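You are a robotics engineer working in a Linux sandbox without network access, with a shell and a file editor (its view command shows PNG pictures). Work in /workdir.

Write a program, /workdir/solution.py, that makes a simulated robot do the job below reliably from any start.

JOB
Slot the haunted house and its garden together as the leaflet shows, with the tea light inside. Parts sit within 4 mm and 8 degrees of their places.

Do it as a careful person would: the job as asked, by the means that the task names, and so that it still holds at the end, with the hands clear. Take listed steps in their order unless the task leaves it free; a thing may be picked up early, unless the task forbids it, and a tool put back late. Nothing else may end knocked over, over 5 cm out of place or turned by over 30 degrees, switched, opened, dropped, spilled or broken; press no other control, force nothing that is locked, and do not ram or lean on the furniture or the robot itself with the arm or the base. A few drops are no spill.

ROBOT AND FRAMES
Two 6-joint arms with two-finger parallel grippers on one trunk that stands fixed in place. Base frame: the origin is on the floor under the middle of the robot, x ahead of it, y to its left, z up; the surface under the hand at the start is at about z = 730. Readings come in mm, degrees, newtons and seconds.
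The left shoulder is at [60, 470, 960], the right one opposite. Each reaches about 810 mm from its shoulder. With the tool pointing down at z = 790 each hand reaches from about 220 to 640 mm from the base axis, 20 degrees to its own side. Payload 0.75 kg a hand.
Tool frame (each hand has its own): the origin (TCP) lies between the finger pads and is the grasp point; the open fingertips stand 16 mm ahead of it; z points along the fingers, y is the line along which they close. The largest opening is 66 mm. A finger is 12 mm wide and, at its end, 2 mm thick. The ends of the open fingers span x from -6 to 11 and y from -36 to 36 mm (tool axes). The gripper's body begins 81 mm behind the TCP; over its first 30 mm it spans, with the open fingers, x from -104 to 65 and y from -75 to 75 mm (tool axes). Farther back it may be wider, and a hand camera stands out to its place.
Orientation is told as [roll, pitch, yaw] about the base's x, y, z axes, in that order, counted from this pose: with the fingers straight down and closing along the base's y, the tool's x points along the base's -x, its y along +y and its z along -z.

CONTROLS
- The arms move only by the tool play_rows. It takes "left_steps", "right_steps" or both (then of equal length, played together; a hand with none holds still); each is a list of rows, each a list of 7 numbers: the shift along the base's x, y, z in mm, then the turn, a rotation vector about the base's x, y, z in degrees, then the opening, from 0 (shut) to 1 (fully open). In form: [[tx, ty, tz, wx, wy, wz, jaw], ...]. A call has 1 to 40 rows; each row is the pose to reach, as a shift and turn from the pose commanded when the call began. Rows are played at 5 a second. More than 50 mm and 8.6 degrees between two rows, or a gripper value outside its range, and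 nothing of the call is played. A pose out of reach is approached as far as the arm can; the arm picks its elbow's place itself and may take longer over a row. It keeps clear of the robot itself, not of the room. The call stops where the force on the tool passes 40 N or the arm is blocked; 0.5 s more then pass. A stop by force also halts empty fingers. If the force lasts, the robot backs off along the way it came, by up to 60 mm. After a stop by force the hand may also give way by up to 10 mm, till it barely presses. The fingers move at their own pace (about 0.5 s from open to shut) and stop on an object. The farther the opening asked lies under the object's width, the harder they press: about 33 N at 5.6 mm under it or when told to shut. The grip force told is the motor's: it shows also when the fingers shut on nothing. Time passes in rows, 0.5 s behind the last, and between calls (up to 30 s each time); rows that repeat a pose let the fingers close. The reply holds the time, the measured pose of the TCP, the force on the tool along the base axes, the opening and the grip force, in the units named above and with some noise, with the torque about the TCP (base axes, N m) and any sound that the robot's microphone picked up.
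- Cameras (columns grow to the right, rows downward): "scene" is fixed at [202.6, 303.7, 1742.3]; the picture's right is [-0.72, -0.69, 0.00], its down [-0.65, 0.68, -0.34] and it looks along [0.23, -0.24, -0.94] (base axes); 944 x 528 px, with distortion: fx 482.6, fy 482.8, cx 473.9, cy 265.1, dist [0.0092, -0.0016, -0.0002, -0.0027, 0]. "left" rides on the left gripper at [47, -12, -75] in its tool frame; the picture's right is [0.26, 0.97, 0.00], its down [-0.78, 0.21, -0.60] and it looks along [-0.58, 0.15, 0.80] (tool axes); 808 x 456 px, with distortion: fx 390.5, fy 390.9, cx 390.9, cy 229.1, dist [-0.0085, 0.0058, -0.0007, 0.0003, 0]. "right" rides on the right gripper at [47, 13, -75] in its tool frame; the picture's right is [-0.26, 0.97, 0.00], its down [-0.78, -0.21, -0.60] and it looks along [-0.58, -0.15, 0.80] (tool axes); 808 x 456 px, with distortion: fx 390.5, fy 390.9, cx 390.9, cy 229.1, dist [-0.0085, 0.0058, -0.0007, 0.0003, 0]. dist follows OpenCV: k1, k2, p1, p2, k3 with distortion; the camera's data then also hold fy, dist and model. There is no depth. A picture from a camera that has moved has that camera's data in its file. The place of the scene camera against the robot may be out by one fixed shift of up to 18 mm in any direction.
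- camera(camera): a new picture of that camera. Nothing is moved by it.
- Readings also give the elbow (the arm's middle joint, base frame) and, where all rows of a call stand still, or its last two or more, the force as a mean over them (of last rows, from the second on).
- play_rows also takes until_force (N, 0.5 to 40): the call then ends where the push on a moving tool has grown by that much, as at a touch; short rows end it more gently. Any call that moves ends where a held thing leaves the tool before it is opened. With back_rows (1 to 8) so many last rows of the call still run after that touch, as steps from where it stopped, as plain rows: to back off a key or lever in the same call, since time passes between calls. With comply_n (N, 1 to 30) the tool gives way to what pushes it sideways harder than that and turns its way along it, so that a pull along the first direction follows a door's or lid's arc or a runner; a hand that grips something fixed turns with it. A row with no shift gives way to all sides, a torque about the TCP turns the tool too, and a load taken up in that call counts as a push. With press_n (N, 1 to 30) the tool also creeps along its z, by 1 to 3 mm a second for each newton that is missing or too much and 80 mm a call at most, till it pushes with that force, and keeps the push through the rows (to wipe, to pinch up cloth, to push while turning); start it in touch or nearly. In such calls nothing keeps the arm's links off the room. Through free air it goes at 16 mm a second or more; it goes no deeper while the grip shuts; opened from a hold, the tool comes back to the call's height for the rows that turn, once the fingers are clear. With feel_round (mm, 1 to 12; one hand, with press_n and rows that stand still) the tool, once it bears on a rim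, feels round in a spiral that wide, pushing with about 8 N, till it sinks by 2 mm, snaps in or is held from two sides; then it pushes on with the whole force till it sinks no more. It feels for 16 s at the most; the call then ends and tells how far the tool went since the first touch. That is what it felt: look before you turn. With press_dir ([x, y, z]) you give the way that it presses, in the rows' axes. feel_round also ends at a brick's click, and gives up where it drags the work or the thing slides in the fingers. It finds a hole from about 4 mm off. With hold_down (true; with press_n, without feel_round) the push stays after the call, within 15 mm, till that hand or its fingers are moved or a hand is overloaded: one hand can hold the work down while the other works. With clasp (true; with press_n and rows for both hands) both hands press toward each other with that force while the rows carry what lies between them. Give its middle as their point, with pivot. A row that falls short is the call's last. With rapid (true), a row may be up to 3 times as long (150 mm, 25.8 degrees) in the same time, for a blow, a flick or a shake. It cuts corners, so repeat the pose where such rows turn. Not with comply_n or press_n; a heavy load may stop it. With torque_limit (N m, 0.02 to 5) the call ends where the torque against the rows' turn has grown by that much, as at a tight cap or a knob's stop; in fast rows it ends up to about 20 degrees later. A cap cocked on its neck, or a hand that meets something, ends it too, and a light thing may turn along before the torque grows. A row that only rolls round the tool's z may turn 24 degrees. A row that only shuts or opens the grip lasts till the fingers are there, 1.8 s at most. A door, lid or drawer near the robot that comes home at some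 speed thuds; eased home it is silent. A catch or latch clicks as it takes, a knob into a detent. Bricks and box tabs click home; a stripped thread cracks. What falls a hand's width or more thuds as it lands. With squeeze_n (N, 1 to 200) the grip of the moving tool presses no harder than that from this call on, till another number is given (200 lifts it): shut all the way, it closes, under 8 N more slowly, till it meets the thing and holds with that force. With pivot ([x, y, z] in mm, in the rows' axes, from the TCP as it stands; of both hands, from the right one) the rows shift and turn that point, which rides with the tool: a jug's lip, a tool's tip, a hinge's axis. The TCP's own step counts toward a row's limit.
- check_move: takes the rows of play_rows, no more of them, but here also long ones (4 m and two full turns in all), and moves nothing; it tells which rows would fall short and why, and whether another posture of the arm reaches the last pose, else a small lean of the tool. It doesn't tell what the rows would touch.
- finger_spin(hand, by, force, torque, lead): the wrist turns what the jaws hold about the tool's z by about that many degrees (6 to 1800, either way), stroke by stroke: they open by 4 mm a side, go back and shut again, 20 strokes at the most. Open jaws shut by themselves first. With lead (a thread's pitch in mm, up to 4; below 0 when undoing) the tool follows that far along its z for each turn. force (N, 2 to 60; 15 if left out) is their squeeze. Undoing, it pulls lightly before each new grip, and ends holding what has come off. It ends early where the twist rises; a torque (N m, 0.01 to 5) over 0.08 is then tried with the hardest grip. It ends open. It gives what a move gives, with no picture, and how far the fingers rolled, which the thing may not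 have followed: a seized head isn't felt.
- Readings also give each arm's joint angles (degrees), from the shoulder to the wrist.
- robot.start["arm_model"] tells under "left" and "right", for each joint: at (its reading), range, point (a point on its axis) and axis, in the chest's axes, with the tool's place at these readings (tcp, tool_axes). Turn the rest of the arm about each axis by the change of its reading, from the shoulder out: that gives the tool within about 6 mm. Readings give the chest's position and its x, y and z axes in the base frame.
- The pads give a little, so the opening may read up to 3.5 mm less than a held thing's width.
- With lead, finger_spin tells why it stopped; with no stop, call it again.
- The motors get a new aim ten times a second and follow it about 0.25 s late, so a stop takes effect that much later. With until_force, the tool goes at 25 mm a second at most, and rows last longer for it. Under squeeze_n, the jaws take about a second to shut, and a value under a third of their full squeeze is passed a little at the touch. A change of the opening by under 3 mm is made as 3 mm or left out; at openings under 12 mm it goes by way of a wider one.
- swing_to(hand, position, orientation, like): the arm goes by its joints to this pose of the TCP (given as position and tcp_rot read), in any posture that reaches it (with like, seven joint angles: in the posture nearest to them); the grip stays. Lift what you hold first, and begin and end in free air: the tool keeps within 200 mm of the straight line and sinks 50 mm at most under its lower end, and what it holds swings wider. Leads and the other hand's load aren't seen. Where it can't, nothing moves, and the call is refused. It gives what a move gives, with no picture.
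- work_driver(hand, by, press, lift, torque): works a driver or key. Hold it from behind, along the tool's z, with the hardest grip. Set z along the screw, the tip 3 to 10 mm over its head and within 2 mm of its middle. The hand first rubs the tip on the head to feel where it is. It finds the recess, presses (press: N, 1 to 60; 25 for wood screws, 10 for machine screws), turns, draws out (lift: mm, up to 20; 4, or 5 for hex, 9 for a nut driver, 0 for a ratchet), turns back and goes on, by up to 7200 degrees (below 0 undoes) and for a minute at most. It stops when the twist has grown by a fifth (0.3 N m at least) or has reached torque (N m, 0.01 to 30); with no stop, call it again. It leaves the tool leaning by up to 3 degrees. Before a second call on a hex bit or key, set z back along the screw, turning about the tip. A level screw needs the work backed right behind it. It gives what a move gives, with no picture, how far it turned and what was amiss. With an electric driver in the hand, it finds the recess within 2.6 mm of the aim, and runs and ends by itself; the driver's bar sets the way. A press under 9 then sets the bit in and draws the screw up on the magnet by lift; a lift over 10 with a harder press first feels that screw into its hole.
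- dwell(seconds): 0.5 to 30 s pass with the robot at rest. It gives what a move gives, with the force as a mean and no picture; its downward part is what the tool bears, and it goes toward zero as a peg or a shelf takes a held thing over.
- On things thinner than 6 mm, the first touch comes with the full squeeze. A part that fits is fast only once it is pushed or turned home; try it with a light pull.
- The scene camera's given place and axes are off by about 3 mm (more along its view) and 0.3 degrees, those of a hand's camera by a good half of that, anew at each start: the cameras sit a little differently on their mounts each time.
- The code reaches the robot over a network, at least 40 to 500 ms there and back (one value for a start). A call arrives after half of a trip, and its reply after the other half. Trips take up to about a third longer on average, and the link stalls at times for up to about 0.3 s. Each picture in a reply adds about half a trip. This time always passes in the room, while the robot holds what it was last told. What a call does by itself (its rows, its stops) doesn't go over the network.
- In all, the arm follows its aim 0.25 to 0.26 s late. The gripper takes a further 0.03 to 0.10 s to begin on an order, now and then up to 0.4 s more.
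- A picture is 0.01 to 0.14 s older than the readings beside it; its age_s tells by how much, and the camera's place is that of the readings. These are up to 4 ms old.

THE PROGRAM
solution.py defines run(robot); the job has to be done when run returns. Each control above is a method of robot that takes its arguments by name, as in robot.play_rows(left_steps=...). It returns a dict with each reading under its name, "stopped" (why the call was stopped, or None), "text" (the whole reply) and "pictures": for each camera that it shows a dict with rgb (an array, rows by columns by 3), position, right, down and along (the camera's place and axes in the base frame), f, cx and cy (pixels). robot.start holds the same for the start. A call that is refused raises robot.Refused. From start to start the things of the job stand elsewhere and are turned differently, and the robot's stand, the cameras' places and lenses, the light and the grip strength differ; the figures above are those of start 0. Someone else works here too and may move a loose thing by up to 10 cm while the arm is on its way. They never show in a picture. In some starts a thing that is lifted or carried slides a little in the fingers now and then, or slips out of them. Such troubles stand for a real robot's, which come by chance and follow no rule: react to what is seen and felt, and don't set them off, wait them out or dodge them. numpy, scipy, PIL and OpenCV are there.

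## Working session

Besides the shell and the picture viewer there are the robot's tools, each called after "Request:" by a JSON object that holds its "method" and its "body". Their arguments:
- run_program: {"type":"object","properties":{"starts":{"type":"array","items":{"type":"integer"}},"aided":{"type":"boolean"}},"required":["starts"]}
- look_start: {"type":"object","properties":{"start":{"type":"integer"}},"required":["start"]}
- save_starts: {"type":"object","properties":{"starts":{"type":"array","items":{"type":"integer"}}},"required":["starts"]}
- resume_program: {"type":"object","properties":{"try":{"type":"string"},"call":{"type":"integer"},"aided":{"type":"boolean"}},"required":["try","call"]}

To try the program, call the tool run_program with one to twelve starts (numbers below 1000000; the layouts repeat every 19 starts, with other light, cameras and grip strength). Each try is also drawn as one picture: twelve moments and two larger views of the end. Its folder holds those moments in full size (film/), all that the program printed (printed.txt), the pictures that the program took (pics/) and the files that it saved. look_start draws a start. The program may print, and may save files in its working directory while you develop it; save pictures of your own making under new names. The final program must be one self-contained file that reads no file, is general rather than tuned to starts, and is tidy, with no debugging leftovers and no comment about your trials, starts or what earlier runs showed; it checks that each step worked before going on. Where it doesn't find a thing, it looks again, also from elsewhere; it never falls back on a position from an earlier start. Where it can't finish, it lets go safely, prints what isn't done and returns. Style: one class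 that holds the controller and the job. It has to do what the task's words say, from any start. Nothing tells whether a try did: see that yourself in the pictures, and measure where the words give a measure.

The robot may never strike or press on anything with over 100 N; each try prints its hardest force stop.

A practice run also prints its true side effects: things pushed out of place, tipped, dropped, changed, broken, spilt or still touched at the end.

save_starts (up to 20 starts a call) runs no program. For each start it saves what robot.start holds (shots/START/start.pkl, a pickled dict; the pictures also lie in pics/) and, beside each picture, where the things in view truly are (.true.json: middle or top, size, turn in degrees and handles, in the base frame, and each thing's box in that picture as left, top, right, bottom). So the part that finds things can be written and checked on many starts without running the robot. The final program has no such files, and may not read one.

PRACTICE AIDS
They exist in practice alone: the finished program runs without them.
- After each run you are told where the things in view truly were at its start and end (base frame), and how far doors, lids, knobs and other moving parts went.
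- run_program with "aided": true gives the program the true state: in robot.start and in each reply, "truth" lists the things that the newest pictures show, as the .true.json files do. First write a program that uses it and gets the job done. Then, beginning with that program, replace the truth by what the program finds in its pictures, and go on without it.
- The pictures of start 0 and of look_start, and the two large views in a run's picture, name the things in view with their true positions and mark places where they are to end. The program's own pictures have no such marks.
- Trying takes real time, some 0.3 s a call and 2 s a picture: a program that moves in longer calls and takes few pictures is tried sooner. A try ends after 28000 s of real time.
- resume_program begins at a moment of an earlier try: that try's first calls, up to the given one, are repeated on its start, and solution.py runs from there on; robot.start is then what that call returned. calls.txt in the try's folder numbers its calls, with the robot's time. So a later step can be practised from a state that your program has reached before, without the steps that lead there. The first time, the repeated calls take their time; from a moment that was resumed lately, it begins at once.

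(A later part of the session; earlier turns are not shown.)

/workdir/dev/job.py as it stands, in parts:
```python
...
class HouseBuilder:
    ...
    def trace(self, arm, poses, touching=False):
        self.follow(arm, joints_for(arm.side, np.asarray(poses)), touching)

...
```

```bash
cd /workdir; cat > dev/expsum.py <<'E'
import sys,glob,re,collections
R=collections.defaultdict(lambda:collections.defaultdict(list))
for d in sorted(glob.glob(f'/workdir/runs/{sys.argv[1]}_*')):
    for l in open(d+'/trace.txt',errors='ignore'):
        m=re.search(r'EXP (\w) (\w+) (\d)',l)
        if m: R[m[1]][m[2]].append(m[3])
    for v in R:
        for t in R[v]: R[v][t].append(' ')
for v in sorted(R):
    print(v,' | '.join(f"{t}: {''.join(x)}" for t,x in R[v].items()))
E
python3 dev/expsum.py 026; grep -a -h "felt\|pressed\|EXP" runs/026_start60/trace.txt runs/026_start65/trace.txt | cut -c14-210
```

```text
A window_wall: 11 00 1 0  | gravestone: 10 11 11 00 
E window_wall: 11 1 10 10  | gravestone: 01 11 11 00 
F window_wall: 11 11 11 11  | gravestone: 00 11 11 10 
G window_wall: 11 11 1 11  | gravestone: 10 11 11 00 
H window_wall: 01 00 0 0  | gravestone: 10 01 01 10 
I window_wall: 11 1 11 10  | gravestone: 00 01 01 00 
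  pressed [ -1.1   6.    7.2 -12.8   2.1  -1.3] None
  EXP I window_wall 1 [1 1] [-1.1 -0.5  5.3 -0.2  0.  -0.2] off [ 0.6 -1.7] drift [ 0.6 -0.2  0.4 -0.1  0.2 -0.1]
  EXP A window_wall 0 [1 1] [-2.8 -0.6  8.5 -0.5  0.3  0.2] off [-0.6  0.1] drift [ 2.7 -0.2  0.5 -0.  -1.2 -0.1]
  EXP H window_wall 0 [1 1] [-1.3 -0.8  8.5 -0.6  0.4 -0. ] off [0.2 0.3] drift [ 3.7 -0.1  0.6  0.  -1.8 -0.2]
  felt [-2.8  1.3  0.6 -6.8  4.  -0.1] stopped in row 3 (left hand): it sank and bears again, or is held from two sides; the commanded pose is now the measured one [[-1.7, 2.0, -7.7]]
  EXP E window_wall 1 [1 1] [-2.2  0.3  1.  -0.3  0.2 -0. ] off [ 0.6 -0.9] drift [ 5.3  0.2  0.   0.1 -2.8 -0.1]
  felt [-0.8  0.4 -1.6  0.   0.3 -0.4] None [[-2.5, -0.7, -1.1]]
  EXP F window_wall 1 [1 1] [-0.3 -0.8 -1.8 -0.2  0.1 -0. ] off [0.8 0.1] drift [ 8.9 -0.2  1.2 -0.  -5.1 -0.2]
  felt [ -1.   -1.9   1.1 -11.4   2.1   1. ] None [[4.3, -0.4, -2.5]]
  EXP G window_wall 1 [1 1] [-1.5 -1.1  1.5 -0.1 -0.   0.2] off [-0.6  0.1] drift [ 9.5 -0.1  2.2  0.  -5.3 -0.1]
  felt [-0.7 -2.6 -1.1 -0.4  1.6  0.9] stopped in row 3 (left hand): it sank and bears again, or is held from two sides; the commanded pose is now the measured one [[0.5, 1.5, -8.2]]
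  EXP F window_wall 1 [1 1] [-1.1 -2.1  0.3 -0.2  0.   0.4] off [-0.1  0.2] drift [14.2 -0.1  3.4 -0.  -8.3 -0.1]
  EXP H window_wall 0 [1 1] [-4.1  0.4  8.3 -0.6  0.5  0.1] off [-1.  1.] drift [15.9 -0.1  3.8 -0.  -9.5 -0.1]
  EXP A window_wall 0 [1 1] [-0.4  1.5  8.4 -0.4  0.4  0.1] off [1.1 1.3] drift [ 16.9   0.1   4.2   0.1 -10.1  -0.1]
  felt [  0.2  -1.    1.1 -11.    1.7   0.8] None [[5.0, 1.0, -5.9]]
  EXP G window_wall 1 [1 1] [ 0.6  0.4  0.6 -0.1 -0.   0.3] off [ 0.8 -0.3] drift [ 17.6  -0.    4.3   0.  -10.6  -0.1]
  felt [ 3.  -4.5  0.7 12.3 -0.1 -1.6] None [[-2.7, -4.9, -4.0]]
  EXP G gravestone 1 [ 1 -1] [ 3.5 -4.2 -0.1  0.1  0.3 -0.1] off [0.7 0.5] drift [-1.7 -0.2  1.7  0.6  0.7  0.1]
  felt [-1.3  1.1  0.9  0.4  0.4 -0.4] stopped in row 3 (right hand): it sank and bears again, or is held from two sides; the commanded pose is now the measured one [[0.2, 0.8, -7.6]]
  EXP F gravestone 1 [ 1 -1] [-1.   0.6  0.5  0.2  0.1 -0. ] off [ 0.4 -0.6] drift [-1.5 -0.1  1.9  0.7  0.5  0.3]
  felt [-4.4 -0.3  0.8  6.4  0.4  0.1] stopped in row 3 (right hand): it sank and bears again, or is held from two sides; the commanded pose is now the measured one [[-0.9, 3.9, -8.4]]
  EXP E gravestone 1 [ 1 -1] [-3.1  0.6  0.6  0.2  0.3 -0.2] off [1.7 0.3] drift [-1.6 -0.1  2.   0.7  0.5  0.2]
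  pressed [ 1.7 -1.1  9.5 12.5  0.1 -0.5] None
  EXP I gravestone 0 [ 1 -1] [ 0.7  2.7  9.1  0.4  0.4 -0.4] off [1.6 0.4] drift [-0.3 -0.3  2.4  0.4 -2.6  0.5]
  EXP H gravestone 0 [ 1 -1] [-2.4 -0.3  9.   0.2  0.6 -0.3] off [ 0.5 -0.8] drift [ 0.  -0.1  2.1  0.5 -3.1  0.7]
  EXP A gravestone 1 [ 1 -1] [-0.4 -0.1  1.9  0.2 -0.1 -0. ] off [-0.2  0.1] drift [-0.  -0.2  2.4  0.2 -3.2  0.8]
  felt [ 4.9 -1.7  0.1  0.2  0.5  1. ] None [[-1.2, -5.1, -0.5]]
  EXP F gravestone 1 [ 1 -1] [ 3.  -1.9 -0.1  0.3  0.1  0.2] off [-0.7 -0.6] drift [-0.1 -0.2  2.4  0.4 -3.   0.7]
  EXP A gravestone 1 [ 1 -1] [-0.4 -0.6  1.7  0.1  0.  -0.1] off [-0.7  0. ] drift [ 0.1 -0.2  2.8  0.4 -3.4  0.5]
  felt [ 2.2 -0.5 -0.4  6.1  0.5 -0.2] None [[-0.6, -2.6, -2.1]]
  EXP E gravestone 1 [ 1 -1] [ 1.3 -0.8 -0.7  0.1 -0.1 -0.1] off [-0.7 -0.5] drift [ 0.1 -0.3  2.9  0.4 -3.3  0.6]
  pressed [ 0.3 -1.7  6.7 12.7 -0.  -0.5] None
  EXP I gravestone 1 [ 1 -1] [-0.9 -0.2  2.9 -0.  -0.1 -0.5] off [-1.5 -0. ] drift [ 0.4 -0.3  3.2  0.4 -3.7  0.5]
  EXP H gravestone 1 [ 1 -1] [-0.7 -0.2  1.6  0.4 -0.1 -0.1] off [0.9 0.7] drift [ 0.3 -0.3  3.5  0.4 -3.6  0.5]
  felt [ 2.  -1.2  0.9 12.3  0.  -1.2] None [[-0.6, -2.4, -4.0]]
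  EXP G gravestone 1 [ 1 -1] [ 1.4 -1.6 -0.1  0.2 -0.2 -0.3] off [-0.8 -0.3] drift [ 0.4 -0.3  3.5  0.5 -3.7  0.4]
  felt [-3.1 -3.9  2.  12.8  3.7  0.9] None [[0.8, 4.5, -7.2]]
  EXP G window_wall 1 [ 1 -1] [-1.6 -3.6  3.   0.4 -0.  -0.1] off [ 0.8 -0.9] drift [ 1.6  0.2  2.1 -0.1  0.4 -0.2]
  felt [-0.8  0.4 -1.4  0.1  1.8 -0.2] stopped in row 3 (left hand): it sank and bears again, or is held from two sides; the commanded pose is now the measured one [[-1.4, 0.8, -8.3]]
  EXP F window_wall 1 [ 1 -1] [-0.5  0.7  0.2  0.2  0.2 -0.2] off [ 0.8 -0. ] drift [ 6.8  0.1  2.5 -0.2 -2.9 -0.3]
  EXP A window_wall 1 [ 1 -1] [-0.2  0.6  6.6  0.2  0.1  0.1] off [ 0.1 -0.3] drift [ 9.4  0.1  2.8 -0.2 -4.6 -0.3]
  EXP H window_wall 0 [ 1 -1] [-2.2 -2.1  8.3  0.4  0.3  0.1] off [-0.5 -2.3] drift [10.6  0.   3.  -0.2 -5.4 -0.3]
  felt [-1.6 -0.9  0.3  6.4  4.5  0.2] stopped in row 3 (left hand): it sank and bears again, or is held from two sides; the commanded pose is now the measured one [[-2.5, 1.0, -7.7]]
  EXP E window_wall 1 [ 1 -1] [-2.2 -0.2  1.1  0.3  0.1 -0. ] off [-0.4  0.2] drift [11.3 -0.   2.9 -0.3 -5.9 -0.3]
  pressed [-0.5 -4.2  7.4 13.1  2.3  1.1] None
  EXP I window_wall 1 [ 1 -1] [ 0.6 -0.4  5.7  0.3 -0.2  0.2] off [-0.5 -0.5] drift [15.  -0.1  3.6 -0.3 -8.4 -0.3]
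  pressed [-0.6 -3.4  7.9 13.3  2.5  1.2] None
  EXP I window_wall 1 [ 1 -1] [ 1.  -0.1  5.6  0.2 -0.2 -0.1] off [0.6 0.4] drift [16.6 -0.   4.  -0.2 -9.5 -0.3]
  felt [ 1.8  0.8 -0.8  0.2  1.7 -0.3] stopped in row 3 (left hand): it sank and bears again, or is held from two sides; the commanded pose is now the measured one [[-4.5, 0.7, -8.9]]
  EXP F window_wall 1 [ 1 -1] [ 1.2  0.1 -0.5  0.1 -0.1  0.3] off [-0.4 -0.3] drift [ 18.   -0.    4.3  -0.2 -10.4  -0.3]
  felt [-2.1  1.1  7.4  6.8  3.   0.2] None [[0.4, 1.4, -1.8]]
  EXP E window_wall 0 [ 1 -1] [-1.5  3.4  9.   0.4  0.1 -0. ] off [0.4 1.6] drift [ 19.3  -0.1   5.1  -0.3 -11.3  -0.3]
  felt [-0.6 -2.3  1.3  7.  -0.7  0.2] stopped in row 3 (right hand): it sank and bears again, or is held from two sides; the commanded pose is now the measured one [[-0.7, -3.1, -8.5]]
  EXP E gravestone 1 [-1 -1] [-0.7 -1.5  0.8  0.2 -0.  -0.1] off [0.4 0.8] drift [-1.7 -0.9 -4.8 -0.   4.3  0.1]
  felt [ 1.   0.4 -0.8 -0.3 -0.7  0.4] stopped in row 3 (right hand): it sank and bears again, or is held from two sides; the commanded pose is now the measured one [[2.2, 1.4, -9.0]]
  EXP F gravestone 1 [-1 -1] [ 0.3  0.5 -0.8 -0.2 -0.  -0.1] off [-0.7 -0.1] drift [-2.  -1.  -5.9 -0.3  4.4 -0.2]
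  EXP A gravestone 1 [-1 -1] [ 1.3  1.   6.3 -0.  -0.1  0. ] off [1.2 1.4] drift [-2.2 -1.  -5.8 -0.1  5.6 -0.4]
  pressed [-1.  -1.6  8.5 12.7 -0.   0.2] None
  EXP I gravestone 0 [-1 -1] [-1.9  2.   8.6  0.2 -0.3  0.2] off [-2.1 -0. ] drift [-2.2 -1.  -5.6  0.   6.  -0.4]
  EXP H gravestone 0 [-1 -1] [ 2.9 -1.   8.5  0.2 -0.4 -0.1] off [ 0.9 -2. ] drift [-2.2 -1.1 -5.8 -0.2  5.3 -0.6]
  felt [ 1.  -2.2  2.6 11.8 -0.5 -0.5] stopped in row 3 (right hand): it sank and bears again, or is held from two sides; the commanded pose is now the measured one [[0.2, -1.5, -6.0]]
  EXP G gravestone 1 [-1 -1] [-0.5 -1.2  1.   0.7  0.1 -0.3] off [-1.4  0.6] drift [-2.  -1.1 -5.4 -0.1  5.9 -0.7]
  felt [-2.7 -3.7 -0.1 11.5 -0.6  1. ] None [[-2.9, -2.7, -3.7]]
  EXP G gravestone 1 [-1 -1] [-3.2 -4.6 -0.7  0.1 -0.1  0.1] off [ 0.1 -0.7] drift [-2.2 -1.2 -5.6 -0.1  5.7 -0.9]
  felt [ 1.3 -1.4  0.2  7.1 -1.4 -0.3] stopped in row 3 (right hand): it sank and bears again, or is held from two sides; the commanded pose is now the measured one [[1.1, -2.0, -8.8]]
  EXP E gravestone 1 [-1 -1] [ 0.1 -0.  -0.3  0.1  0.1  0.1] off [-1.4  1. ] drift [-1.9 -1.  -5.2  0.3  5.3 -0.9]
  pressed [ 0.1 -2.9  7.  12.6 -0.2 -0.2] None
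  EXP I gravestone 1 [-1 -1] [-0.5 -0.5  3.8  0.   0.2 -0.4] off [-1.3 -0.4] drift [-2.1 -1.  -5.1  0.4  5.8 -1. ]
  felt [-0.3 -4.2 -1.2  1.2 -0.9  1.9] None [[-0.9, -4.3, -0.7]]
  EXP F gravestone 1 [-1 -1] [-1.2 -3.5 -0.9  0.1  0.1  0.1] off [-0.3  0.2] drift [-2.1 -1.  -5.5  0.4  5.7 -1. ]
  EXP A gravestone 1 [-1 -1] [-0.3 -0.4  5.9  0.4 -0.3  0.3] off [-0.6 -1.1] drift [-3.  -1.  -4.6  0.5  7.7 -1.2]
  EXP H gravestone 1 [-1 -1] [ 0.8  0.1  2.6  0.1  0.3 -0.1] off [0.6 1.1] drift [-3.  -1.  -4.6  0.6  7.9 -1.1]
```

```bash
cd /workdir; for s in 57 60; do grep -a -h "felt\|EXP [EFGA]" runs/026_start$s/trace.txt | grep -a -B1 "EXP [EFG] grave" | cut -c14-230 | sed 's/stopped in row 3 .*measured one/SANK/'; echo; done; grep -a "PLAN\|grip [lr]" runs/026_start57/trace.txt | tail -20 | cut -c1-150
```

```text
  felt [  3.3   6.    0.7 -12.5   1.2   0.9] None [[-3.5, -3.1, -3.8]]
  EXP G gravestone 1 [1 1] [ 2.9  4.6 -0.4  0.2  0.   0.2] off [ 0.7 -0.7] drift [-0.5  0.9 -0.1 -0.   0.2  0. ]

  felt [-1.2 -2.1  8.1 -5.7  0.7  0. ] None [[0.6, 0.5, -0.4]]
  EXP E gravestone 0 [1 1] [-1.6 -6.1  8.3 -0.1  0.2  0.5] off [ 0.5 -1.3] drift [-0.   1.1  0.2  0.1 -1.   0.2]
  felt [-0.4 -3.9  7.9  0.   0.9  0.7] None [[1.0, 0.1, -0.5]]
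  EXP F gravestone 0 [1 1] [-1.8 -6.4  8.2  0.   0.2  0.5] off [-0.3 -0.3] drift [ 0.3  1.1 -0.2  0.3 -2.1  0.2]

  felt [ -0.7  -2.9   8.5 -12.6   0.2  -0.7] None [[0.6, 0.2, -0.2]]
  EXP G gravestone 0 [1 1] [-0.6 -7.4  8.8 -0.2  0.3  0.4] off [ 0.3 -0.5] drift [ 0.5  1.   0.8  0.  -2.6  0.1]
  felt [-1.9 -2.1  8.4 -0.4  0.8 -0. ] None [[0.7, -0.8, -0.3]]
  EXP F gravestone 0 [1 1] [-2.2 -5.3  8.6 -0.3  0.2  0.4] off [ 0.7 -0.5] drift [ 0.5  1.   0.9  0.1 -2.7  0. ]
  felt [-0.9  2.3  3.5 -8.   0.9  1.3] SANK [[1.0, -4.5, -5.4]]
  EXP E gravestone 1 [1 1] [-0.3  1.9 -0.2  0.1 -0.2  0.3] off [1.4 0.3] drift [ 0.8  1.1  1.2  0.1 -3.6  0.1]

  felt [ 3.  -4.5  0.7 12.3 -0.1 -1.6] None [[-2.7, -4.9, -4.0]]
  EXP G gravestone 1 [ 1 -1] [ 3.5 -4.2 -0.1  0.1  0.3 -0.1] off [0.7 0.5] drift [-1.7 -0.2  1.7  0.6  0.7  0.1]
  felt [-1.3  1.1  0.9  0.4  0.4 -0.4] SANK [[0.2, 0.8, -7.6]]
  EXP F gravestone 1 [ 1 -1] [-1.   0.6  0.5  0.2  0.1 -0. ] off [ 0.4 -0.6] drift [-1.5 -0.1  1.9  0.7  0.5  0.3]
  felt [-4.4 -0.3  0.8  6.4  0.4  0.1] SANK [[-0.9, 3.9, -8.4]]
  EXP E gravestone 1 [ 1 -1] [-3.1  0.6  0.6  0.2  0.3 -0.2] off [1.7 0.3] drift [-1.6 -0.1  2.   0.7  0.5  0.2]

  felt [ 4.9 -1.7  0.1  0.2  0.5  1. ] None [[-1.2, -5.1, -0.5]]
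  EXP F gravestone 1 [ 1 -1] [ 3.  -1.9 -0.1  0.3  0.1  0.2] off [-0.7 -0.6] drift [-0.1 -0.2  2.4  0.4 -3.   0.7]

  felt [ 2.2 -0.5 -0.4  6.1  0.5 -0.2] None [[-0.6, -2.6, -2.1]]
  EXP E gravestone 1 [ 1 -1] [ 1.3 -0.8 -0.7  0.1 -0.1 -0.1] off [-0.7 -0.5] drift [ 0.1 -0.3  2.9  0.4 -3.3  0.6]
  felt [ 2.  -1.2  0.9 12.3  0.  -1.2] None [[-0.6, -2.4, -4.0]]
  EXP G gravestone 1 [ 1 -1] [ 1.4 -1.6 -0.1  0.2 -0.2 -0.3] off [-0.8 -0.3] drift [ 0.4 -0.3  3.5  0.5 -3.7  0.4]

   597 c219    grip left [-0.33  0.67 -3.04 -0.19  1.66  0.05]
   626 c232     grip left [-0.33  0.6  -3.17 -0.22  1.72  0.2 ]
   637 c236     grip left [-0.35  0.68 -2.89 -0.19  1.77  0.12]
   649 c242    PLAN gravestone right straight 3.5  tcp [ 9.  0. 27.] dir [-0.64  0.   -0.77]
   649 c242    > grip right gravestone 
   692 c257    grip right [ 0.17  0.94  0.27 -0.05  0.14  0.06]
   713 c265    grip right [0.26 0.93 0.3  0.05 0.17 0.01]
   750 c276    grip right [ 0.37  0.98  0.13 -0.   -0.31 -0.11]
   770 c284    grip right [ 0.43  1.03 -0.   -0.01 -0.97 -0.23]
   786 c292    grip right [ 0.46  1.02  0.03  0.02 -0.95 -0.21]
   812 c300    grip right [ 0.33  0.96  0.45 -0.13 -2.12 -0.37]
   839 c308    grip right [ 0.79  1.01 -0.31 -0.   -2.3  -0.21]
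   851 c313    grip right [ 0.89  0.97 -0.25 -0.06 -2.54 -0.04]
   862 c318    grip right [ 0.95  0.98 -0.32 -0.07 -2.82 -0.06]
   877 c326    grip right [ 0.96  0.99 -0.29  0.02 -2.63 -0.09]
   904 c334    grip right [ 1.06  0.97 -0.4  -0.04 -2.71 -0.04]
   931 c342    grip right [ 1.27  1.03 -0.59 -0.01 -3.63 -0.19]
   972 c355     grip right [ 1.68  0.96 -1.29  0.16 -2.12  0.23]
   980 c358     grip right [ 1.58  0.75 -0.45 -0.31 -2.17  0.3 ]
   991 c362     grip right [ 1.6   0.88 -0.84 -0.47 -2.76  0.14]
```

```bash
cd /workdir; for s in 57 60 65 69; do echo $s; grep -a -h "felt\|EXP [EFG]" runs/026_start$s/trace.txt | sed 's/stopped in row 3 .*measured one/SANK/' | awk '/felt/{f=$0;next}{print f; print $0}' | grep -a -B1 "EXP . [a-z_]* 0" | cut -c1-170; done; awk '$1>=750 && $1<=815' runs/026_start57/trace.txt | cut -c1-200
```

```text
57
   807 c295    felt [-1.2 -2.1  8.1 -5.7  0.7  0. ] None [[0.6, 0.5, -0.4]]
   809 c296    EXP E gravestone 0 [1 1] [-1.6 -6.1  8.3 -0.1  0.2  0.5] off [ 0.5 -1.3] drift [-0.   1.1  0.2  0.1 -1.   0.2]
   834 c303    felt [-0.4 -3.9  7.9  0.   0.9  0.7] None [[1.0, 0.1, -0.5]]
   836 c304    EXP F gravestone 0 [1 1] [-1.8 -6.4  8.2  0.   0.2  0.5] off [-0.3 -0.3] drift [ 0.3  1.1 -0.2  0.3 -2.1  0.2]
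   898 c329    felt [ -0.7  -2.9   8.5 -12.6   0.2  -0.7] None [[0.6, 0.2, -0.2]]
   901 c330    EXP G gravestone 0 [1 1] [-0.6 -7.4  8.8 -0.2  0.3  0.4] off [ 0.3 -0.5] drift [ 0.5  1.   0.8  0.  -2.6  0.1]
   926 c337    felt [-1.9 -2.1  8.4 -0.4  0.8 -0. ] None [[0.7, -0.8, -0.3]]
   928 c338    EXP F gravestone 0 [1 1] [-2.2 -5.3  8.6 -0.3  0.2  0.4] off [ 0.7 -0.5] drift [ 0.5  1.   0.9  0.1 -2.7  0. ]
60
65
   629 c199    felt [-2.1  1.1  7.4  6.8  3.   0.2] None [[0.4, 1.4, -1.8]]
   631 c200    EXP E window_wall 0 [ 1 -1] [-1.5  3.4  9.   0.4  0.1 -0. ] off [0.4 1.6] drift [ 19.3  -0.1   5.1  -0.3 -11.3  -0.3]
69
   591 c215    felt [ 1.5 -0.5  8.6  6.2 -2.9 -0.1] None [[-0.4, -0.2, -1.0]]
   593 c216    EXP E window_wall 0 [-1 -1] [ 2.6  0.6  9.5  0.3 -0.4  0. ] off [-0.2  0.9] drift [-16.2  -0.3   4.5   0.1  10.6  -0. ]
   689 c258    felt [-0.3  4.3  9.6  6.3  0.2 -0.3] None [[0.9, -0.3, -0.7]]
   691 c259    EXP E gravestone 0 [ 1 -1] [-1.7  6.6  9.6  0.4  0.4  0.1] off [-0.6  0.7] drift [-1.9  0.  -0.8  0.1  1.7  0.2]
--
   753 c282    felt [-3.   3.1  9.8 12.8  0.3 -0.3] None [[0.0, 0.0, -0.3]]
   755 c283    EXP G gravestone 0 [ 1 -1] [-3.2  6.6  9.3  0.4  0.4  0.4] off [1.3 0.6] drift [-2.  -0.1 -0.6  0.2  2.7  0.2]
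   821 c308    felt [-1.   4.5  8.6 12.6  0.1 -0.9] None [[1.7, -0.2, -0.1]]
   823 c309    EXP G gravestone 0 [ 1 -1] [-4.4  8.3  8.6  0.5  0.5  0.1] off [-2.2  1. ] drift [-1.1 -0.6 -0.8 -0.4  2.1 -0. ]
   847 c316    felt [-1.9  5.8  9.1  6.4  0.3 -0.1] None [[1.1, -0.2, -0.2]]
   850 c317    EXP E gravestone 0 [ 1 -1] [-4.6  9.4  8.9  0.1  0.3  0.5] off [-0.9  1.2] drift [-1.8 -0.2 -0.2  0.1  2.9 -0.1]
   874 c324    felt [-0.3  5.1  9.6  0.3  0.6 -0.3] None [[1.6, -0.1, -0.3]]
   876 c325    EXP F gravestone 0 [ 1 -1] [-3.8  7.5  9.2  0.3  0.1  0.5] off [-1.3  0.3] drift [-2.  -0.3  0.3 -0.2  3.4 -0.1]
   750 c274    f r 3 miss [-1.2  1.4 -3.1] [ 0.05  0.35 -0.24  0.46 -0.22 -0.32] q [  59   58   56  -42   50 -102] F [-1.5, -3.5, 2.0] w 1.8
   750 c274    at [ 1.3 -1.6 18.8 -0.1 -0.4  0.3] aim [ 0.  0. 22.  0.  0.  0.]
   750 c276    M48 ok [76, 77] 1033/0.95 | gravestone 33/0.97 65/0.80 [ 0.2  0.1  0.2  0.1 -0.5  0.1] | base 266/0.96 537/0.96 [-0.1  2.   0.1 -0.  -0.   0.8]
   750 c276    grip right [ 0.37  0.98  0.13 -0.   -0.31 -0.11]
   758 c277    f r 33 miss [ 0.1 -1.1 -3.4] [-0.18  0.35 -0.34  0.89  0.13 -0.86] q [  59   60   55  -44   48 -101] F [-4.5, -6.8, 4.0] w 1.8
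   758 c277    at [ 0.4  1.1 -0.5  0.2 -0.7  0. ] aim [0. 0. 3. 0. 0. 0.]
   758 c277    > work_down right
   761 c278     f r 11 miss [ 0.6 -0.7  1.8] [ 0.08 -0.09  0.01 -0.61  0.38 -0.02] q [  59   60   55  -45   48 -100] F [-4.7, -5.8, 13.6] w 1.8
   761 c278     at [-0.7  1.  -0.6  0.6  0.4  0.1] aim [ 0.   0.  -2.5  0.   0.   0. ]
   761 c278    EXP A gravestone 1 [1 1] [-0.1  1.3 -0.5  0.2 -0.7  0. ] off [-0.5  0.2] drift [-0.2  1.   0.1  0.1 -0.3  0.1]
   762 c279    f r 2 miss [0.1 0.  0.1] [-0.03 -0.02 -0.02  0.15 -0.03 -0.52] q [  59   60   55  -45   48 -100] F [-4.1, -4.1, 3.8] w 1.8
   762 c279    > lift right
   768 c280     f r 22 miss [-4.1  0.9 -2.8] [ 0.3   0.    0.37  0.32 -0.02 -0.13] q [  59   57   56  -43   50 -103] F [2.5, 3.8, -3.2] w 1.8
   769 c281    f r 3 miss [-0.9  4.   2.9] [ 0.14  0.01 -0.66  0.63 -0.04 -0.14] q [  59   57   55  -42   50 -103] F [0.5, -0.1, -1.7] w 1.8
   769 c281    at [ 0.6 -4.5 32.9 -0.8 -0.1  0. ] aim [ 0. -0. 30. -0. -0. -0.]
   770 c282    f r 3 miss [-2.9 -0.8 -7.8] [ 0.12  0.66 -0.04  0.44  0.12 -0.43] q [  59   58   56  -43   49 -103] F [-0.1, 0.1, 0.9] w 1.8
   770 c282    at [ 3.2  0.7 14.1  0.6 -0.7  0.2] aim [ 0.  0. 22.  0.  0.  0.]
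   770 c284    M49 ok [78, 79] 911/0.85 | gravestone 34/0.97 60/0.79 [ 0.3  0.1  0.1  0.1 -0.7  0.1] | base 247/0.97 534/0.95 [-0.1  0.2 -0.1 -0.  -0.  -0. ]
   770 c284    grip right [ 0.43  1.03 -0.   -0.01 -0.97 -0.23]
   775 c285    f r 13 miss [-0.5  2.  -0.7] [ 0.1   0.23 -0.29  0.02 -0.16 -0.21] q [ 57  54  68 -50  33 -87] F [-5.0, -5.8, 7.2] w 1.8
   775 c285    at [  0.3  -3.7   8.5 -12.    0.    0.4] aim [  0.   -1.6   9.1 -12.    0.    0. ]
   780 c287    pressed [  1.4  -1.7   8.4 -12.7   0.2   0.7] None
   783 c288    f r 9 miss [-1.   5.8  4.5] [ 0.3   0.1  -1.06  0.44  0.17 -1.1 ] q [  59   60   55  -45   48 -100] F [-5.7, -6.7, 9.1] w 1.8
   783 c288    at [ 0.4 -6.   8.5 -0.2  0.2  0.8] aim [0. 0. 4. 0. 0. 0.]
   783 c288    EXP I gravestone 0 [1 1] [ 0.4 -6.3  8.5 -0.2  0.2  0.8] off [ 0.  -0.3] drift [ 0.   1.1  0.3  0.2 -1.   0.2]
   784 c289    f r 3 miss [-1.8  0.   0.1] [-0.02 -0.38  0.49  0.7  -0.3  -0.86] q [  59   56   57  -43   49 -102] F [2.9, 7.8, -2.4] w 1.8
   784 c289    at [ 2.  -0.3 30.1  0.  -0.5  0.6] aim [ 0.  0. 30. -0.  0.  0.]
   786 c290    f r 3 miss [-0.6  2.4 -1.4] [ 0.11  0.28 -0.24 -0.04 -0.39  0.09] q [  59   58   56  -45   49 -101] F [-0.9, -2.1, 1.9] w 1.8
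   786 c290    at [ 0.4 -2.7 20.6 -0.3  0.1  0.3] aim [ 0.  0. 22.  0.  0.  0.]
   786 c292    M50 ok [80, 81] 924/0.84 | gravestone 33/0.97 65/0.80 [-0. -0. -0. -0.  0.  0.] | base 274/0.95 530/0.95 [ 0.   0.1  0.2  0.   0.1 -0. ]
   786 c292    grip right [ 0.46  1.02  0.03  0.02 -0.95 -0.21]
   790 c293    f r 12 miss [-0.1  1.3 -1.5] [ 0.08  0.36 -0.41 -0.03  0.05 -0.18] q [ 58  56  62 -47  41 -94] F [-4.0, -7.2, 7.7] w 1.8
   790 c293    at [ 0.  -1.3  8.1 -5.9  0.   0.2] aim [ 0.  -0.1  9.6 -6.   0.   0. ]
   806 c294    ODD play_rows {'the right tool went since the first touch': [0.6, 0.5, -0.4]}
   807 c295    felt [-1.2 -2.1  8.1 -5.7  0.7  0. ] None [[0.6, 0.5, -0.4]]
   809 c296    f r 7 miss [0.5 2.7 2.3] [ 0.04  0.06 -0.53  0.18 -0.09 -0.61] q [  59   60   54  -45   49 -101] F [-3.5, -7.1, 6.5] w 1.8
   809 c296    at [-2.  -4.8  8.3 -0.1  0.2  0.5] aim [-1.2 -2.1  6.   0.   0.   0. ]
   809 c296    EXP E gravestone 0 [1 1] [-1.6 -6.1  8.3 -0.1  0.2  0.5] off [ 0.5 -1.3] drift [-0.   1.1  0.2  0.1 -1.   0.2]
   811 c297    f r 3 miss [-1.7  2.2 -1.8] [ 0.08  0.35 -0.61  0.94  0.12 -0.96] q [  59   57   56  -43   50 -103] F [2.7, 6.1, -3.0] w 1.8
   811 c297    at [ 1.7 -2.4 28.1 -0.  -0.6  0.4] aim [ 0. -0. 30. -0.  0.  0.]
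   812 c298    f r 3 miss [-1.3 -1.1 -5.1] [ 0.05  0.39  0.14 -0.06 -0.01  0.52] q [  59   58   56  -45   49 -100] F [0.0, 0.6, 1.2] w 1.8
   812 c298    at [ 1.5  1.1 16.9  0.1 -0.3 -0.3] aim [ 0.  0. 22.  0.  0.  0.]
   812 c300    M51 ok [82, 83] 931/0.86 | gravestone 35/0.97 64/0.78 [ 0.3  0.  -0.4  0.2 -1.2  0. ] | base 266/0.97 531/0.95 [ 0.3  0.1 -0.3 -0.  -0.   0.1]
   812 c300    grip right [ 0.33  0.96  0.45 -0.13 -2.12 -0.37]
```

```bash
cd /workdir; cat src/b_arm.py; grep -a -B3 -A2 "felt \[-0.3  5.1\|felt \[-0.4 -3.9\|felt \[-1.9 -2.1" runs/026_start69/trace.txt runs/026_start57/trace.txt | cut -c1-210
```

```text
# ---------------------------------------------------------------------- arms

MIRROR = {"left": -1, "right": 1}
TOOL_DOWN = np.diag([-1.0, 1.0, -1.0, 1.0])
UPPER_ARM, FOREARM, WRIST_TO_TOOL = np.array([59.55, 0, 300]), 300.0, 199.8
JOINT_LOW = np.array([-100, -90, 24, -165, 14, -168])
JOINT_HIGH = np.array([120, 66, 165, 165, 118, 168])
# (joint that carries it, kg, place in that joint's frame)
MASSES = [(1, 0.8, (39, 0, 195)), (2, 0.75, (0, 0, 165)), (5, 0.75, (-20, 0, 95))]
SAG, LOAD_STICTION = np.array([[0, 0.15, 0.18, 0.4, 0, 0], [0, 0.1, 0.12, 0, 0, 0]])
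STICTION = np.array([0.1, 0.15, 0.15, 0.22, 0.3, 0.2])
FULL_OPENING, FINGERTIP = 66.0, 16.0


def shoulder(side):
    return np.array([60.0, -470.0 * MIRROR[side], 960.0])


def joint_axes(side):
    roll = MIRROR[side] * Z
    return roll, Y, Y, roll, Y, roll


def joint_frames(side, joints):
    offsets = shoulder(side), 0 * Z, UPPER_ARM, FOREARM * Z, 0 * Z, 0 * Z
    frames, pose = [], np.eye(4)
    for offset, axis, angle in zip(offsets, joint_axes(side), np.moveaxis(joints, -1, 0)):
        pose = pose @ shift(offset) @ turn(axis, angle)
        frames.append(pose)
    return frames


def tool_pose(side, joints):
    return joint_frames(side, joints)[-1] @ shift(WRIST_TO_TOOL * Z)


def joints_for(side, poses):
    """The joint angles for tool poses, elbow up; NaN where out of reach."""
    wrist = poses[..., :3, 3] - WRIST_TO_TOOL * poses[..., :3, 2] - shoulder(side)
    span, upper = length(wrist), length(UPPER_ARM)
    crook = np.degrees(np.arctan2(UPPER_ARM[0], UPPER_ARM[2]))
    with np.errstate(invalid="ignore"):
        bend = np.arccos((span ** 2 - upper ** 2 - FOREARM ** 2) / (2 * upper * FOREARM))
        rise = np.arccos((span ** 2 + upper ** 2 - FOREARM ** 2) / (2 * upper * span))
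    waist, elbow = heading(wrist), np.degrees(bend) + crook
    lift = angle_between(wrist, Z) - np.degrees(rise) - crook
    rest = turn(Y, -lift - elbow) @ turn(Z, -waist) @ poses
    twist, pitch = heading(rest[..., :3, 2]), angle_between(rest[..., :3, 2], Z)
    roll = heading(rest[..., 2, :2] * (-1, 1))
    sign = MIRROR[side]
    return np.stack([sign * waist, lift, elbow, sign * twist, pitch, sign * roll], axis=-1)


def joint_room(joints):
    """How far the joints are from their nearest limit; below zero beyond it."""
    room = np.minimum(joints - JOINT_LOW, JOINT_HIGH - joints).min(-1)
    short_of_forearm = 95 + 1.2 * np.maximum(0, 150 - np.abs(joints[..., 5])) - joints[..., 4]
    return np.nan_to_num(np.minimum(room, short_of_forearm), nan=-99.0)


def strain(joints):
    """A cost for postures near the limits; infinite well beyond them."""
    room = joint_room(joints)
    cost = (np.maximum(0, 24 - room) / 14) ** 2 + (np.maximum(0, 5 - room) / 3) ** 2
    return np.where(room > -4, cost, np.inf)


def gravity_loads(side, joints):
    """The torque of the arm's own weight on each joint, in N m."""
    frames = joint_frames(side, joints)
    loads = np.zeros(np.shape(joints))
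    for carrier, mass, place in MASSES:
        centre = frames[carrier][..., :3, :] @ (*place, 1)
        for j, axis in enumerate(joint_axes(side)[:carrier + 1]):
            lever, hinge = centre - frames[j][..., :3, 3], frames[j][..., :3, :3] @ axis
            moment = lever[..., 0] * hinge[..., 1] - lever[..., 1] * hinge[..., 0]
            loads[..., j] += 0.00981 * mass * moment
    return loads


def joint_errors(side, calibration, joints):
    """How far the links stand from the motors' readings: offsets, and flex under load."""
    return calibration[:6] + calibration[6:12] * gravity_loads(side, joints)


def joint_lag(side, joints, ways):
    """How far the soft joints rest from their command after moving the given ways (-1 to 1)."""
    loads = gravity_loads(side, joints)
    return SAG * loads - ways * (STICTION + LOAD_STICTION * np.abs(loads))


def read_pose(reply, side):
    pose = shift(reply[side + "_position"])
    pose[:3, :3] = Rotation.from_euler("xyz", reply[side + "_tcp_rot"], degrees=True).as_matrix()
    return pose @ TOOL_DOWN


def picture_pose(picture):
    return from_axes(picture["right"], picture["down"], picture["along"], picture["position"])


runs/026_start69/trace.txt-   856 c322    f r 12 miss [2.8 0.2 0.3] [-0.19  0.02 -0.03 -0.03 -0.48 -0.43] q [ 52  48  67   8  55 138] F [-0.5, -1.5, 7.1] w 2.2
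runs/026_start69/trace.txt-   856 c322    at [-0.3  3.   9.8  0.4  0.4  0.2] aim [0.  0.  9.5 0.  0.  0. ]
runs/026_start69/trace.txt-   873 c323    ODD play_rows {'the right tool went since the first touch': [1.6, -0.1, -0.3]}
runs/026_start69/trace.txt:   874 c324    felt [-0.3  5.1  9.6  0.3  0.6 -0.3] None [[1.6, -0.1, -0.3]]
runs/026_start69/trace.txt-   876 c325    f r 7 miss [2.  2.2 3.2] [ 0.03  0.17 -0.99 -0.22  0.59 -0.27] q [ 52  49  65   8  57 138] F [-3.7, -4.8, 7.4] w 2.2
runs/026_start69/trace.txt-   876 c325    at [-2.6  7.1  9.2  0.3  0.1  0.5] aim [-0.3  5.1  6.   0.   0.  -0. ]
--
runs/026_start57/trace.txt-   816 c301    f r 12 miss [-1.6  3.1 -1.1] [ 0.27  0.46 -0.71  0.16  0.18 -0.49] q [ 60  59  56 -47  48 -98] F [-2.8, -6.1, 3.1] w 1.8
runs/026_start57/trace.txt-   816 c301    at [ 1.3 -3.2  8.4  0.2  0.   0.4] aim [0.  0.  9.5 0.  0.  0. ]
runs/026_start57/trace.txt-   833 c302    ODD play_rows {'the right tool went since the first touch': [1.0, 0.1, -0.5]}
runs/026_start57/trace.txt:   834 c303    felt [-0.4 -3.9  7.9  0.   0.9  0.7] None [[1.0, 0.1, -0.5]]
runs/026_start57/trace.txt-   836 c304    f r 7 miss [0.8 2.3 2.1] [ 0.02  0.09 -0.54  0.11 -0.04 -0.7 ] q [ 59  60  55 -47  48 -99] F [-4.1, -7.1, 6.8] w 1.8
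runs/026_start57/trace.txt-   836 c304    at [-1.5 -6.1  8.2  0.   0.2  0.5] aim [-0.4 -3.9  6.  -0.  -0.   0. ]
--
runs/026_start57/trace.txt-   907 c335    f r 12 miss [ 0.3  2.  -0.6] [ 0.01  0.31 -0.51  0.2  -0.17 -0.21] q [ 59  59  57 -48  47 -97] F [-2.5, -3.1, 3.5] w 1.8
runs/026_start57/trace.txt-   907 c335    at [-0.5 -2.1  8.9 -0.2 -0.   0.2] aim [0.  0.  9.5 0.  0.  0. ]
runs/026_start57/trace.txt-   925 c336    ODD play_rows {'the right tool went since the first touch': [0.7, -0.8, -0.3]}
runs/026_start57/trace.txt:   926 c337    felt [-1.9 -2.1  8.4 -0.4  0.8 -0. ] None [[0.7, -0.8, -0.3]]
runs/026_start57/trace.txt-   928 c338    f r 7 miss [0.8 2.6 2.5] [ 0.   -0.01 -0.42  0.13 -0.22 -0.46] q [ 59  60  55 -48  47 -98] F [-3.5, -7.2, 7.3] w 1.8
runs/026_start57/trace.txt-   928 c338    at [-2.9 -4.8  8.6 -0.3  0.2  0.4] aim [-1.9 -2.1  6.   0.  -0.   0. ]
```

```bash
cd /workdir; sed -n 260,534p src/f_job.py
```

```text
        self.set_opening(arm, FULL_OPENING)
        focus = carry(world(thing), thing.shape.middle * (0.4 if anchors else 1))
        near = 110 + thing.shape.radius
        choices = self.viewpoints(arm, focus, near, near + (150 if arm.other.held else 100), 40)
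        self.travel(arm, *sorted(choices, key=doubt)[:4])

    def measure(self, views, needed, around=(), search=16, free=None):
        """Fits things, with all on the same boards, to views; the first view sets the frame.
        Unless the pictures agree with the fit, all stays as it was."""
        roots = [root_of(thing) for thing in (*needed, *around)]
        targets = sorted((thing for thing in self.things if any(rides_on(thing, root) for root in roots)),
                         key=lambda thing: id(root_of(thing)))
        free = (free or [self.freedom(thing) for thing in targets]) + [
            (view, OWN_VIEW_PLAY if view.side == views[0].side else OTHER_VIEW_PLAY) for view in views[1:]]
        before = [node.local for node, _ in free]
        result = fit(views, targets, self.things, free, search)
        good = all(count >= 20 and share > 0.45
                   for count, share in (agreement(result, thing) for thing in (*needed, None)))
        for (node, _), local in zip(free, before):
            if not good or not any(rides_on(thing, node) for thing in (*needed, *around)):
                node.local = local
        return result if good else None

    def recognise(self, thing, views, tiles, attitudes, key=None):
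        """Puts a thing at its likeliest place in the views, and tells how well it fits there."""
        others, best = [other for other in self.things if not rides_on(other, thing)], (0, thing.local)
        found = sorted((sighting for view in views
                        for sighting in sightings(view, thing, others, tiles, attitudes, key)[:3]),
                       key=lambda sighting: -sighting[0])
        twins = [carry(world(other), other.shape.middle) for other in others
                 if other.name == thing.name]
        for _, thing.local in found[:3]:
            result = fit(views, [thing], others + [thing], [(thing, thing.play)], 0, (7, 5, 3, 2))
            if all(length(carry(thing.local, thing.shape.middle) - twin) > 15 for twin in twins):
                best = max(best, (rating_of(result, thing), thing.local), key=lambda rated: rated[0])
        rating, thing.local = best
        return rating

    def yaws(self, thing, span, pose):
        """A pose turned about the upright, in steps fine enough for the thing to be recognised."""
        reach = length(carry(pose, thing.shape.cloud)[:, :2]).max()
        count = int(np.radians(span) * reach / (1.7 * max(3, thing.shape.radius / 25))) + 1
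        return turn(Z, ((np.arange(count) + 0.5) / count - 0.5) * span) @ pose

    def bench_tiles(self, z):
        return grid(np.arange(220, 780, TILE), np.arange(-810, 811, TILE), [z])

    def foresee(self, arm, joints):
        """The view that a posture would give, without its picture."""
        camera = tool_pose(arm.side, joints) @ arm.mount
        return frame("view", None, camera, lens=arm.lens, size=arm.size, screens=screens_for(
            camera, self.bodies(arm, joints) + self.bodies(arm.other)))

    def shown_in(self, view, spots):
        """Whether a view shows spots on the bench whole, with the room above them."""
        eye = world(view)[:3, 3]
        around = (spots + np.array([(30, 0, 0), (-30, 0, 0), (0, 30, 0), (0, -30, 0), (0, 0, 70)])[:, None])
        around = around.reshape(-1, 3)
        clear = in_frame(view, pixels(view, around)) & ~hidden_by_robot(view, around)
        aslant = length((spots - eye)[:, :2]) > 70
        return clear.reshape(5, -1).all(0) & aslant & (length(spots - eye) < 460)

    def survey_views(self, centre, reach=np.inf):
        """Pictures that cover the bench, from a centre outward."""
        unseen = grid(np.arange(270, 700, 42), np.arange(-660, 661, 44), [centre[2]])
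        unseen = unseen[length(unseen - centre) < reach]
        while len(unseen):
            remoteness = length((unseen - centre) * (1, 0.7, 1))
            spot, worth = unseen[remoteness.argmin()], np.exp((remoteness.min() - remoteness) / 150)
            arm, seen = self.idle_arm(spot), length(unseen - spot) < 1
            try:
                self.set_opening(arm, FULL_OPENING)
                self.travel(arm, max(self.viewpoints(arm, spot, 290, 390, 40), key=lambda joints:
                                     worth @ self.shown_in(self.foresee(arm, joints), unseen)))
                view = self.look(arm)
                seen |= self.shown_in(view, unseen)
                yield view
            except RuntimeError:
                seen = length(unseen - spot) < 60
            unseen = unseen[~seen]

    def views_round(self, focus):
        """Pictures of a point: from above, then from sides that are as unlike as can be."""
        arm, sights = self.idle_arm(focus), []
        self.set_opening(arm, FULL_OPENING)
        for _ in range(4):
            choices = self.viewpoints(arm, focus, 260, 330, 150)
            alongs = unit(focus - (tool_pose(arm.side, choices) @ arm.mount)[:, :3, 3])
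            novelty = np.min([angle_between(alongs, sight) for sight in sights] or 0, axis=0)
            self.travel(arm, *choices[np.argsort(0.6 * angle_between(alongs, -Z) - novelty)[:5]])
            sights.append(unit(focus - (world(arm.hand) @ arm.mount)[:3, 3]))
            yield self.look(arm)

    # ---- finding the base, and calibrating the arms on it

    def find_base(self):
        ground, self.base.play = TABLE_HEIGHT + MAT, 3 * BOARD_PLAY
        if not any(self.spot(self.base, view, self.base.kind.rests, ground)
                   for view in self.survey_views(np.array([470, 0, ground]))):
            raise RuntimeError("the base is nowhere to be seen")
        self.things.append(self.base)

    def sight_base(self, arm):
        """The base's pose in the camera, with its weights; None where it isn't seen well."""
        view, pose = self.look(arm), self.base.local
        attitudes = self.yaws(self.base, 16, turn(Z, heading(pose[:2, 0])))
        result = (self.recognise(self.base, [view], [pose[:3, 3]], attitudes) > 0.5
                  and self.measure([view], [self.base], search=0))
        seen, self.base.local = inverse(world(view)) @ self.base.local, pose
        if not result:
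            return None
        lawn = carry(world(view) @ seen, grid(np.arange(-135, 140, 15), (-60, -15, 15, 90), [0]))
        lawn = pixels(view, lawn[~hidden_by_robot(view, lawn)])
        colour = np.median(sample(view.rgb, lawn[in_frame(view, lawn)][None])[0], axis=0)
        doubt = inverse(result.information) + np.diag((0.3, 0.3, 0.3, 0.08, 0.08, 0.08)) ** 2
        return Record(arm=arm, read=arm.read, seen=seen, gain=arm.gain * colour / GREEN,
                      weights=np.linalg.cholesky(inverse(doubt)).T)

    def solve_calibration(self, sights):
        def base_at(values):
            return shift(values[36:39]) @ turn(Z, values[39])

        def misses(values):
            found = [values[:36] / np.tile(CALIBRATION_PLAY, 2),
                     [(values[38] - TABLE_HEIGHT - MAT - SLAB) / 3]]
            for arm, calibration in zip(self.arms, values[:36].reshape(2, 18)):
                own = [sight for sight in sights if sight.arm is arm]
                if own:
                    read, seen, weights = (np.array([getattr(sight, key) for sight in own])
                                           for key in ("read", "seen", "weights"))
                    cameras = (tool_pose(arm.side, read + joint_errors(arm.side, calibration, read))
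                               @ arm.read_mount @ moved(calibration[12:]))
                    found.append((weights @ step_of(inverse(cameras @ seen) @ base_at(values))[..., None]).ravel())
            return np.concatenate(found)

        start = np.r_[self.arms[0].calibration, self.arms[1].calibration,
                      self.base.local[:3, 3], heading(self.base.local[:2, 0])]
        values = least_squares(misses, start, loss="soft_l1", f_scale=2).x
        self.base.local = base_at(values)
        for arm, arm.calibration in zip(self.arms, values[:36].reshape(2, 18)):
            arm.mount = arm.read_mount @ moved(arm.calibration[12:])
            self.locate(arm, tool_pose(arm.side, arm.read))

    def calibrate(self):
        """Each camera looks at the base from postures as unlike as can be."""
        sights = []
        for arm in self.arms:
            tried, own = [], []
            while len(own) < 7:
                if len(tried) == 14:
                    raise RuntimeError(f"the {arm.side} camera doesn't see the base well")
                focus = carry(self.base.local, np.r_[self.random.uniform(-40, 40, 2), 0])
                choices = self.viewpoints(arm, focus, 200, 330, 80)
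                choices = choices[(tool_pose(arm.side, choices) @ arm.mount)[:, 2, 2] < -0.6]
                novelty = np.min([length((choices - joints) * (2, 2, 2, 1, 1, 0.7))
                                  for joints in tried or [arm.joints]], axis=0)
                self.travel(arm, *choices[np.argsort(-novelty if tried else novelty)[:5]])
                tried.append(arm.joints)
                sight = self.sight_base(arm)
                if sight:
                    own.append(sight)
                    arm.gain = np.median([sight.gain for sight in own], axis=0)
                    self.solve_calibration(sights + own)
            sights += own
            self.park(arm)
        self.base.play = BOARD_PLAY
        self.mat, self.base.home = self.base.local[2, 3] - SLAB, self.base.local

    # ---- finding the parts

    def racks(self):
        return [thing for thing in self.things if thing.name == "rack"]

    def missing(self):
        names = [task.name for task in LEAFLET] + ["rack", "rack", "leaflet"]
        for thing in self.things:
            if thing.name in names:
                names.remove(thing.name)
        return names

    def new_thing(self, name):
        kind, play = self.kinds[name], BOARD_PLAY if name in BOARDS else LOOSE_PLAY
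        return frame(name, shape=kind.shape, kind=kind, play=play)

    def find_cards(self, rack, views):
        """Takes the best fitting cards in a rack one by one, as the front ones hide others."""
        tiles = carry(rack.local, grid((-38, 38), (-76, 0, 76), [0]))
        while True:
            rated = []
            for name in dict.fromkeys(self.missing()):
                part = self.new_thing(name)
                if is_card(part):
                    part.play = SLOTTED_PLAY * (2, 2, 1, 1, 1, 1)
                    sunk = -10 - min(0, part.shape.cloud[:, 2].min() * 10 / TAB)
                    attitude = shift(sunk * Z) @ turn(Z, heading(rack.local[:2, 0]) + 90)
                    rated.append((self.recognise(part, views, tiles, [attitude]), part))
            count = len(self.things)
            for rating, part in sorted(rated, key=lambda pair: -pair[0]):
                spot = part.local[:3, 3]
                if rating > 0.55 and all(length((spot - world(other)[:3, 3])[:2]) > 35
                                         for other in self.things if other.parent is rack):
                    part.home, part.play = part.local, SLOTTED_PLAY
                    attach(part, rack)
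                    self.things.append(part)
            if len(self.things) == count:
                return

    def read_rack(self, rack):
        """Looks at the faces of a rack's cards from two sides."""
        arm, views = self.arms[int(rack.local[1, 3] < 0)], []
        front = rack.local[:3, 0] * -np.sign(rack.local[0, 0])
        for sideways in (-0.3, 0.3):
            wanted = -(front + Z + sideways * rack.local[:3, 1])
            focus = carry(rack.local, 25 * Z)
            choices = self.viewpoints(arm, focus, 240, 320, 80)
            cameras = tool_pose(arm.side, choices) @ arm.mount
            askew = angle_between(cameras[:, :3, 2], wanted) + 40 * (1 - np.abs(cameras[:, :3, 0] @ rack.local[:3, 1]))
            self.travel(arm, *choices[np.argsort(askew)[:5]])
            views.append(self.look(arm))
        attitudes = self.yaws(rack, 10, turn(Z, heading(rack.local[:2, 0])))
        if self.recognise(rack, views, [rack.local[:3, 3]], attitudes) > 0.4:
            self.find_cards(rack, views)
        if not any(thing.parent is rack for thing in self.things):
            self.things.remove(rack)
        return views

    def spot(self, thing, view, rests, ground):
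        """Whether a view shows a thing in one of some rests, on a top of that height."""
        tiles, best = self.bench_tiles(ground), (0.52, None)
        for pose, key in rests:
            span = 360 / len(thing.kind.turns) if pose[2, 2] > 0.99 else 360
            if thing.name == "leaflet":
                tiles, span = tiles[tiles[:, 0] > self.base.local[0, 3] + 100], 16
            rating = self.recognise(thing, [view], tiles, self.yaws(thing, span, pose), key)
            best = max(best, (rating, thing.local), key=lambda rated: rated[0])
        if best[1] is not None:
            thing.local = best[1]
        return best[1] is not None

    def board_under(self, thing):
        spot = np.r_[carry(world(thing), thing.shape.middle)[:2], self.mat + SLAB / 2]
        return next((board for board in [self.base] + self.racks()
                     if distance_to(board.shape, carry(inverse(board.local), spot[None])) < 0), None)

    def stands_free(self, thing):
        """Whether a thing lies clear of the boards, rather than in one of them."""
        boards = [other for other in self.things if other.name in ("base", "rack")]
        low = carry(thing.local, thing.shape.cloud)
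        low = low[low[:, 2] < low[:, 2].min() + 2] * (1, 1, 0) + (self.mat + SLAB / 2) * Z
        return all((distance_to(board.shape, carry(inverse(board.local), low)) < -4).mean() < 0.3
                   for board in boards)

    def survey(self):
        """Looks over the bench till every thing is found, and a second time if need be."""
        for again in (False, True):
            for first in self.survey_views(self.base.local[:3, 3] - SLAB * Z):
                views = [first]
                for view in views:
                    for thing in map(self.new_thing, reversed(self.missing())):
                        rests = thing.kind.rests + thing.kind.falls * again
                        if self.spot(thing, view, rests, self.mat - 3) and self.stands_free(thing):
                            thing.home = thing.local
                            self.things.append(thing)
                            views += self.read_rack(thing) if thing.name == "rack" else []
                if not any(self.kinds[name].rests or again for name in self.missing()):
                    break
            for rack in self.racks() * 2:
                if self.missing():
                    self.read_rack(rack)
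            if not self.missing():
                self.floor = floor_at(self.mat)
                return
        raise RuntimeError("nowhere to be seen: " + ", ".join(self.missing()))
```

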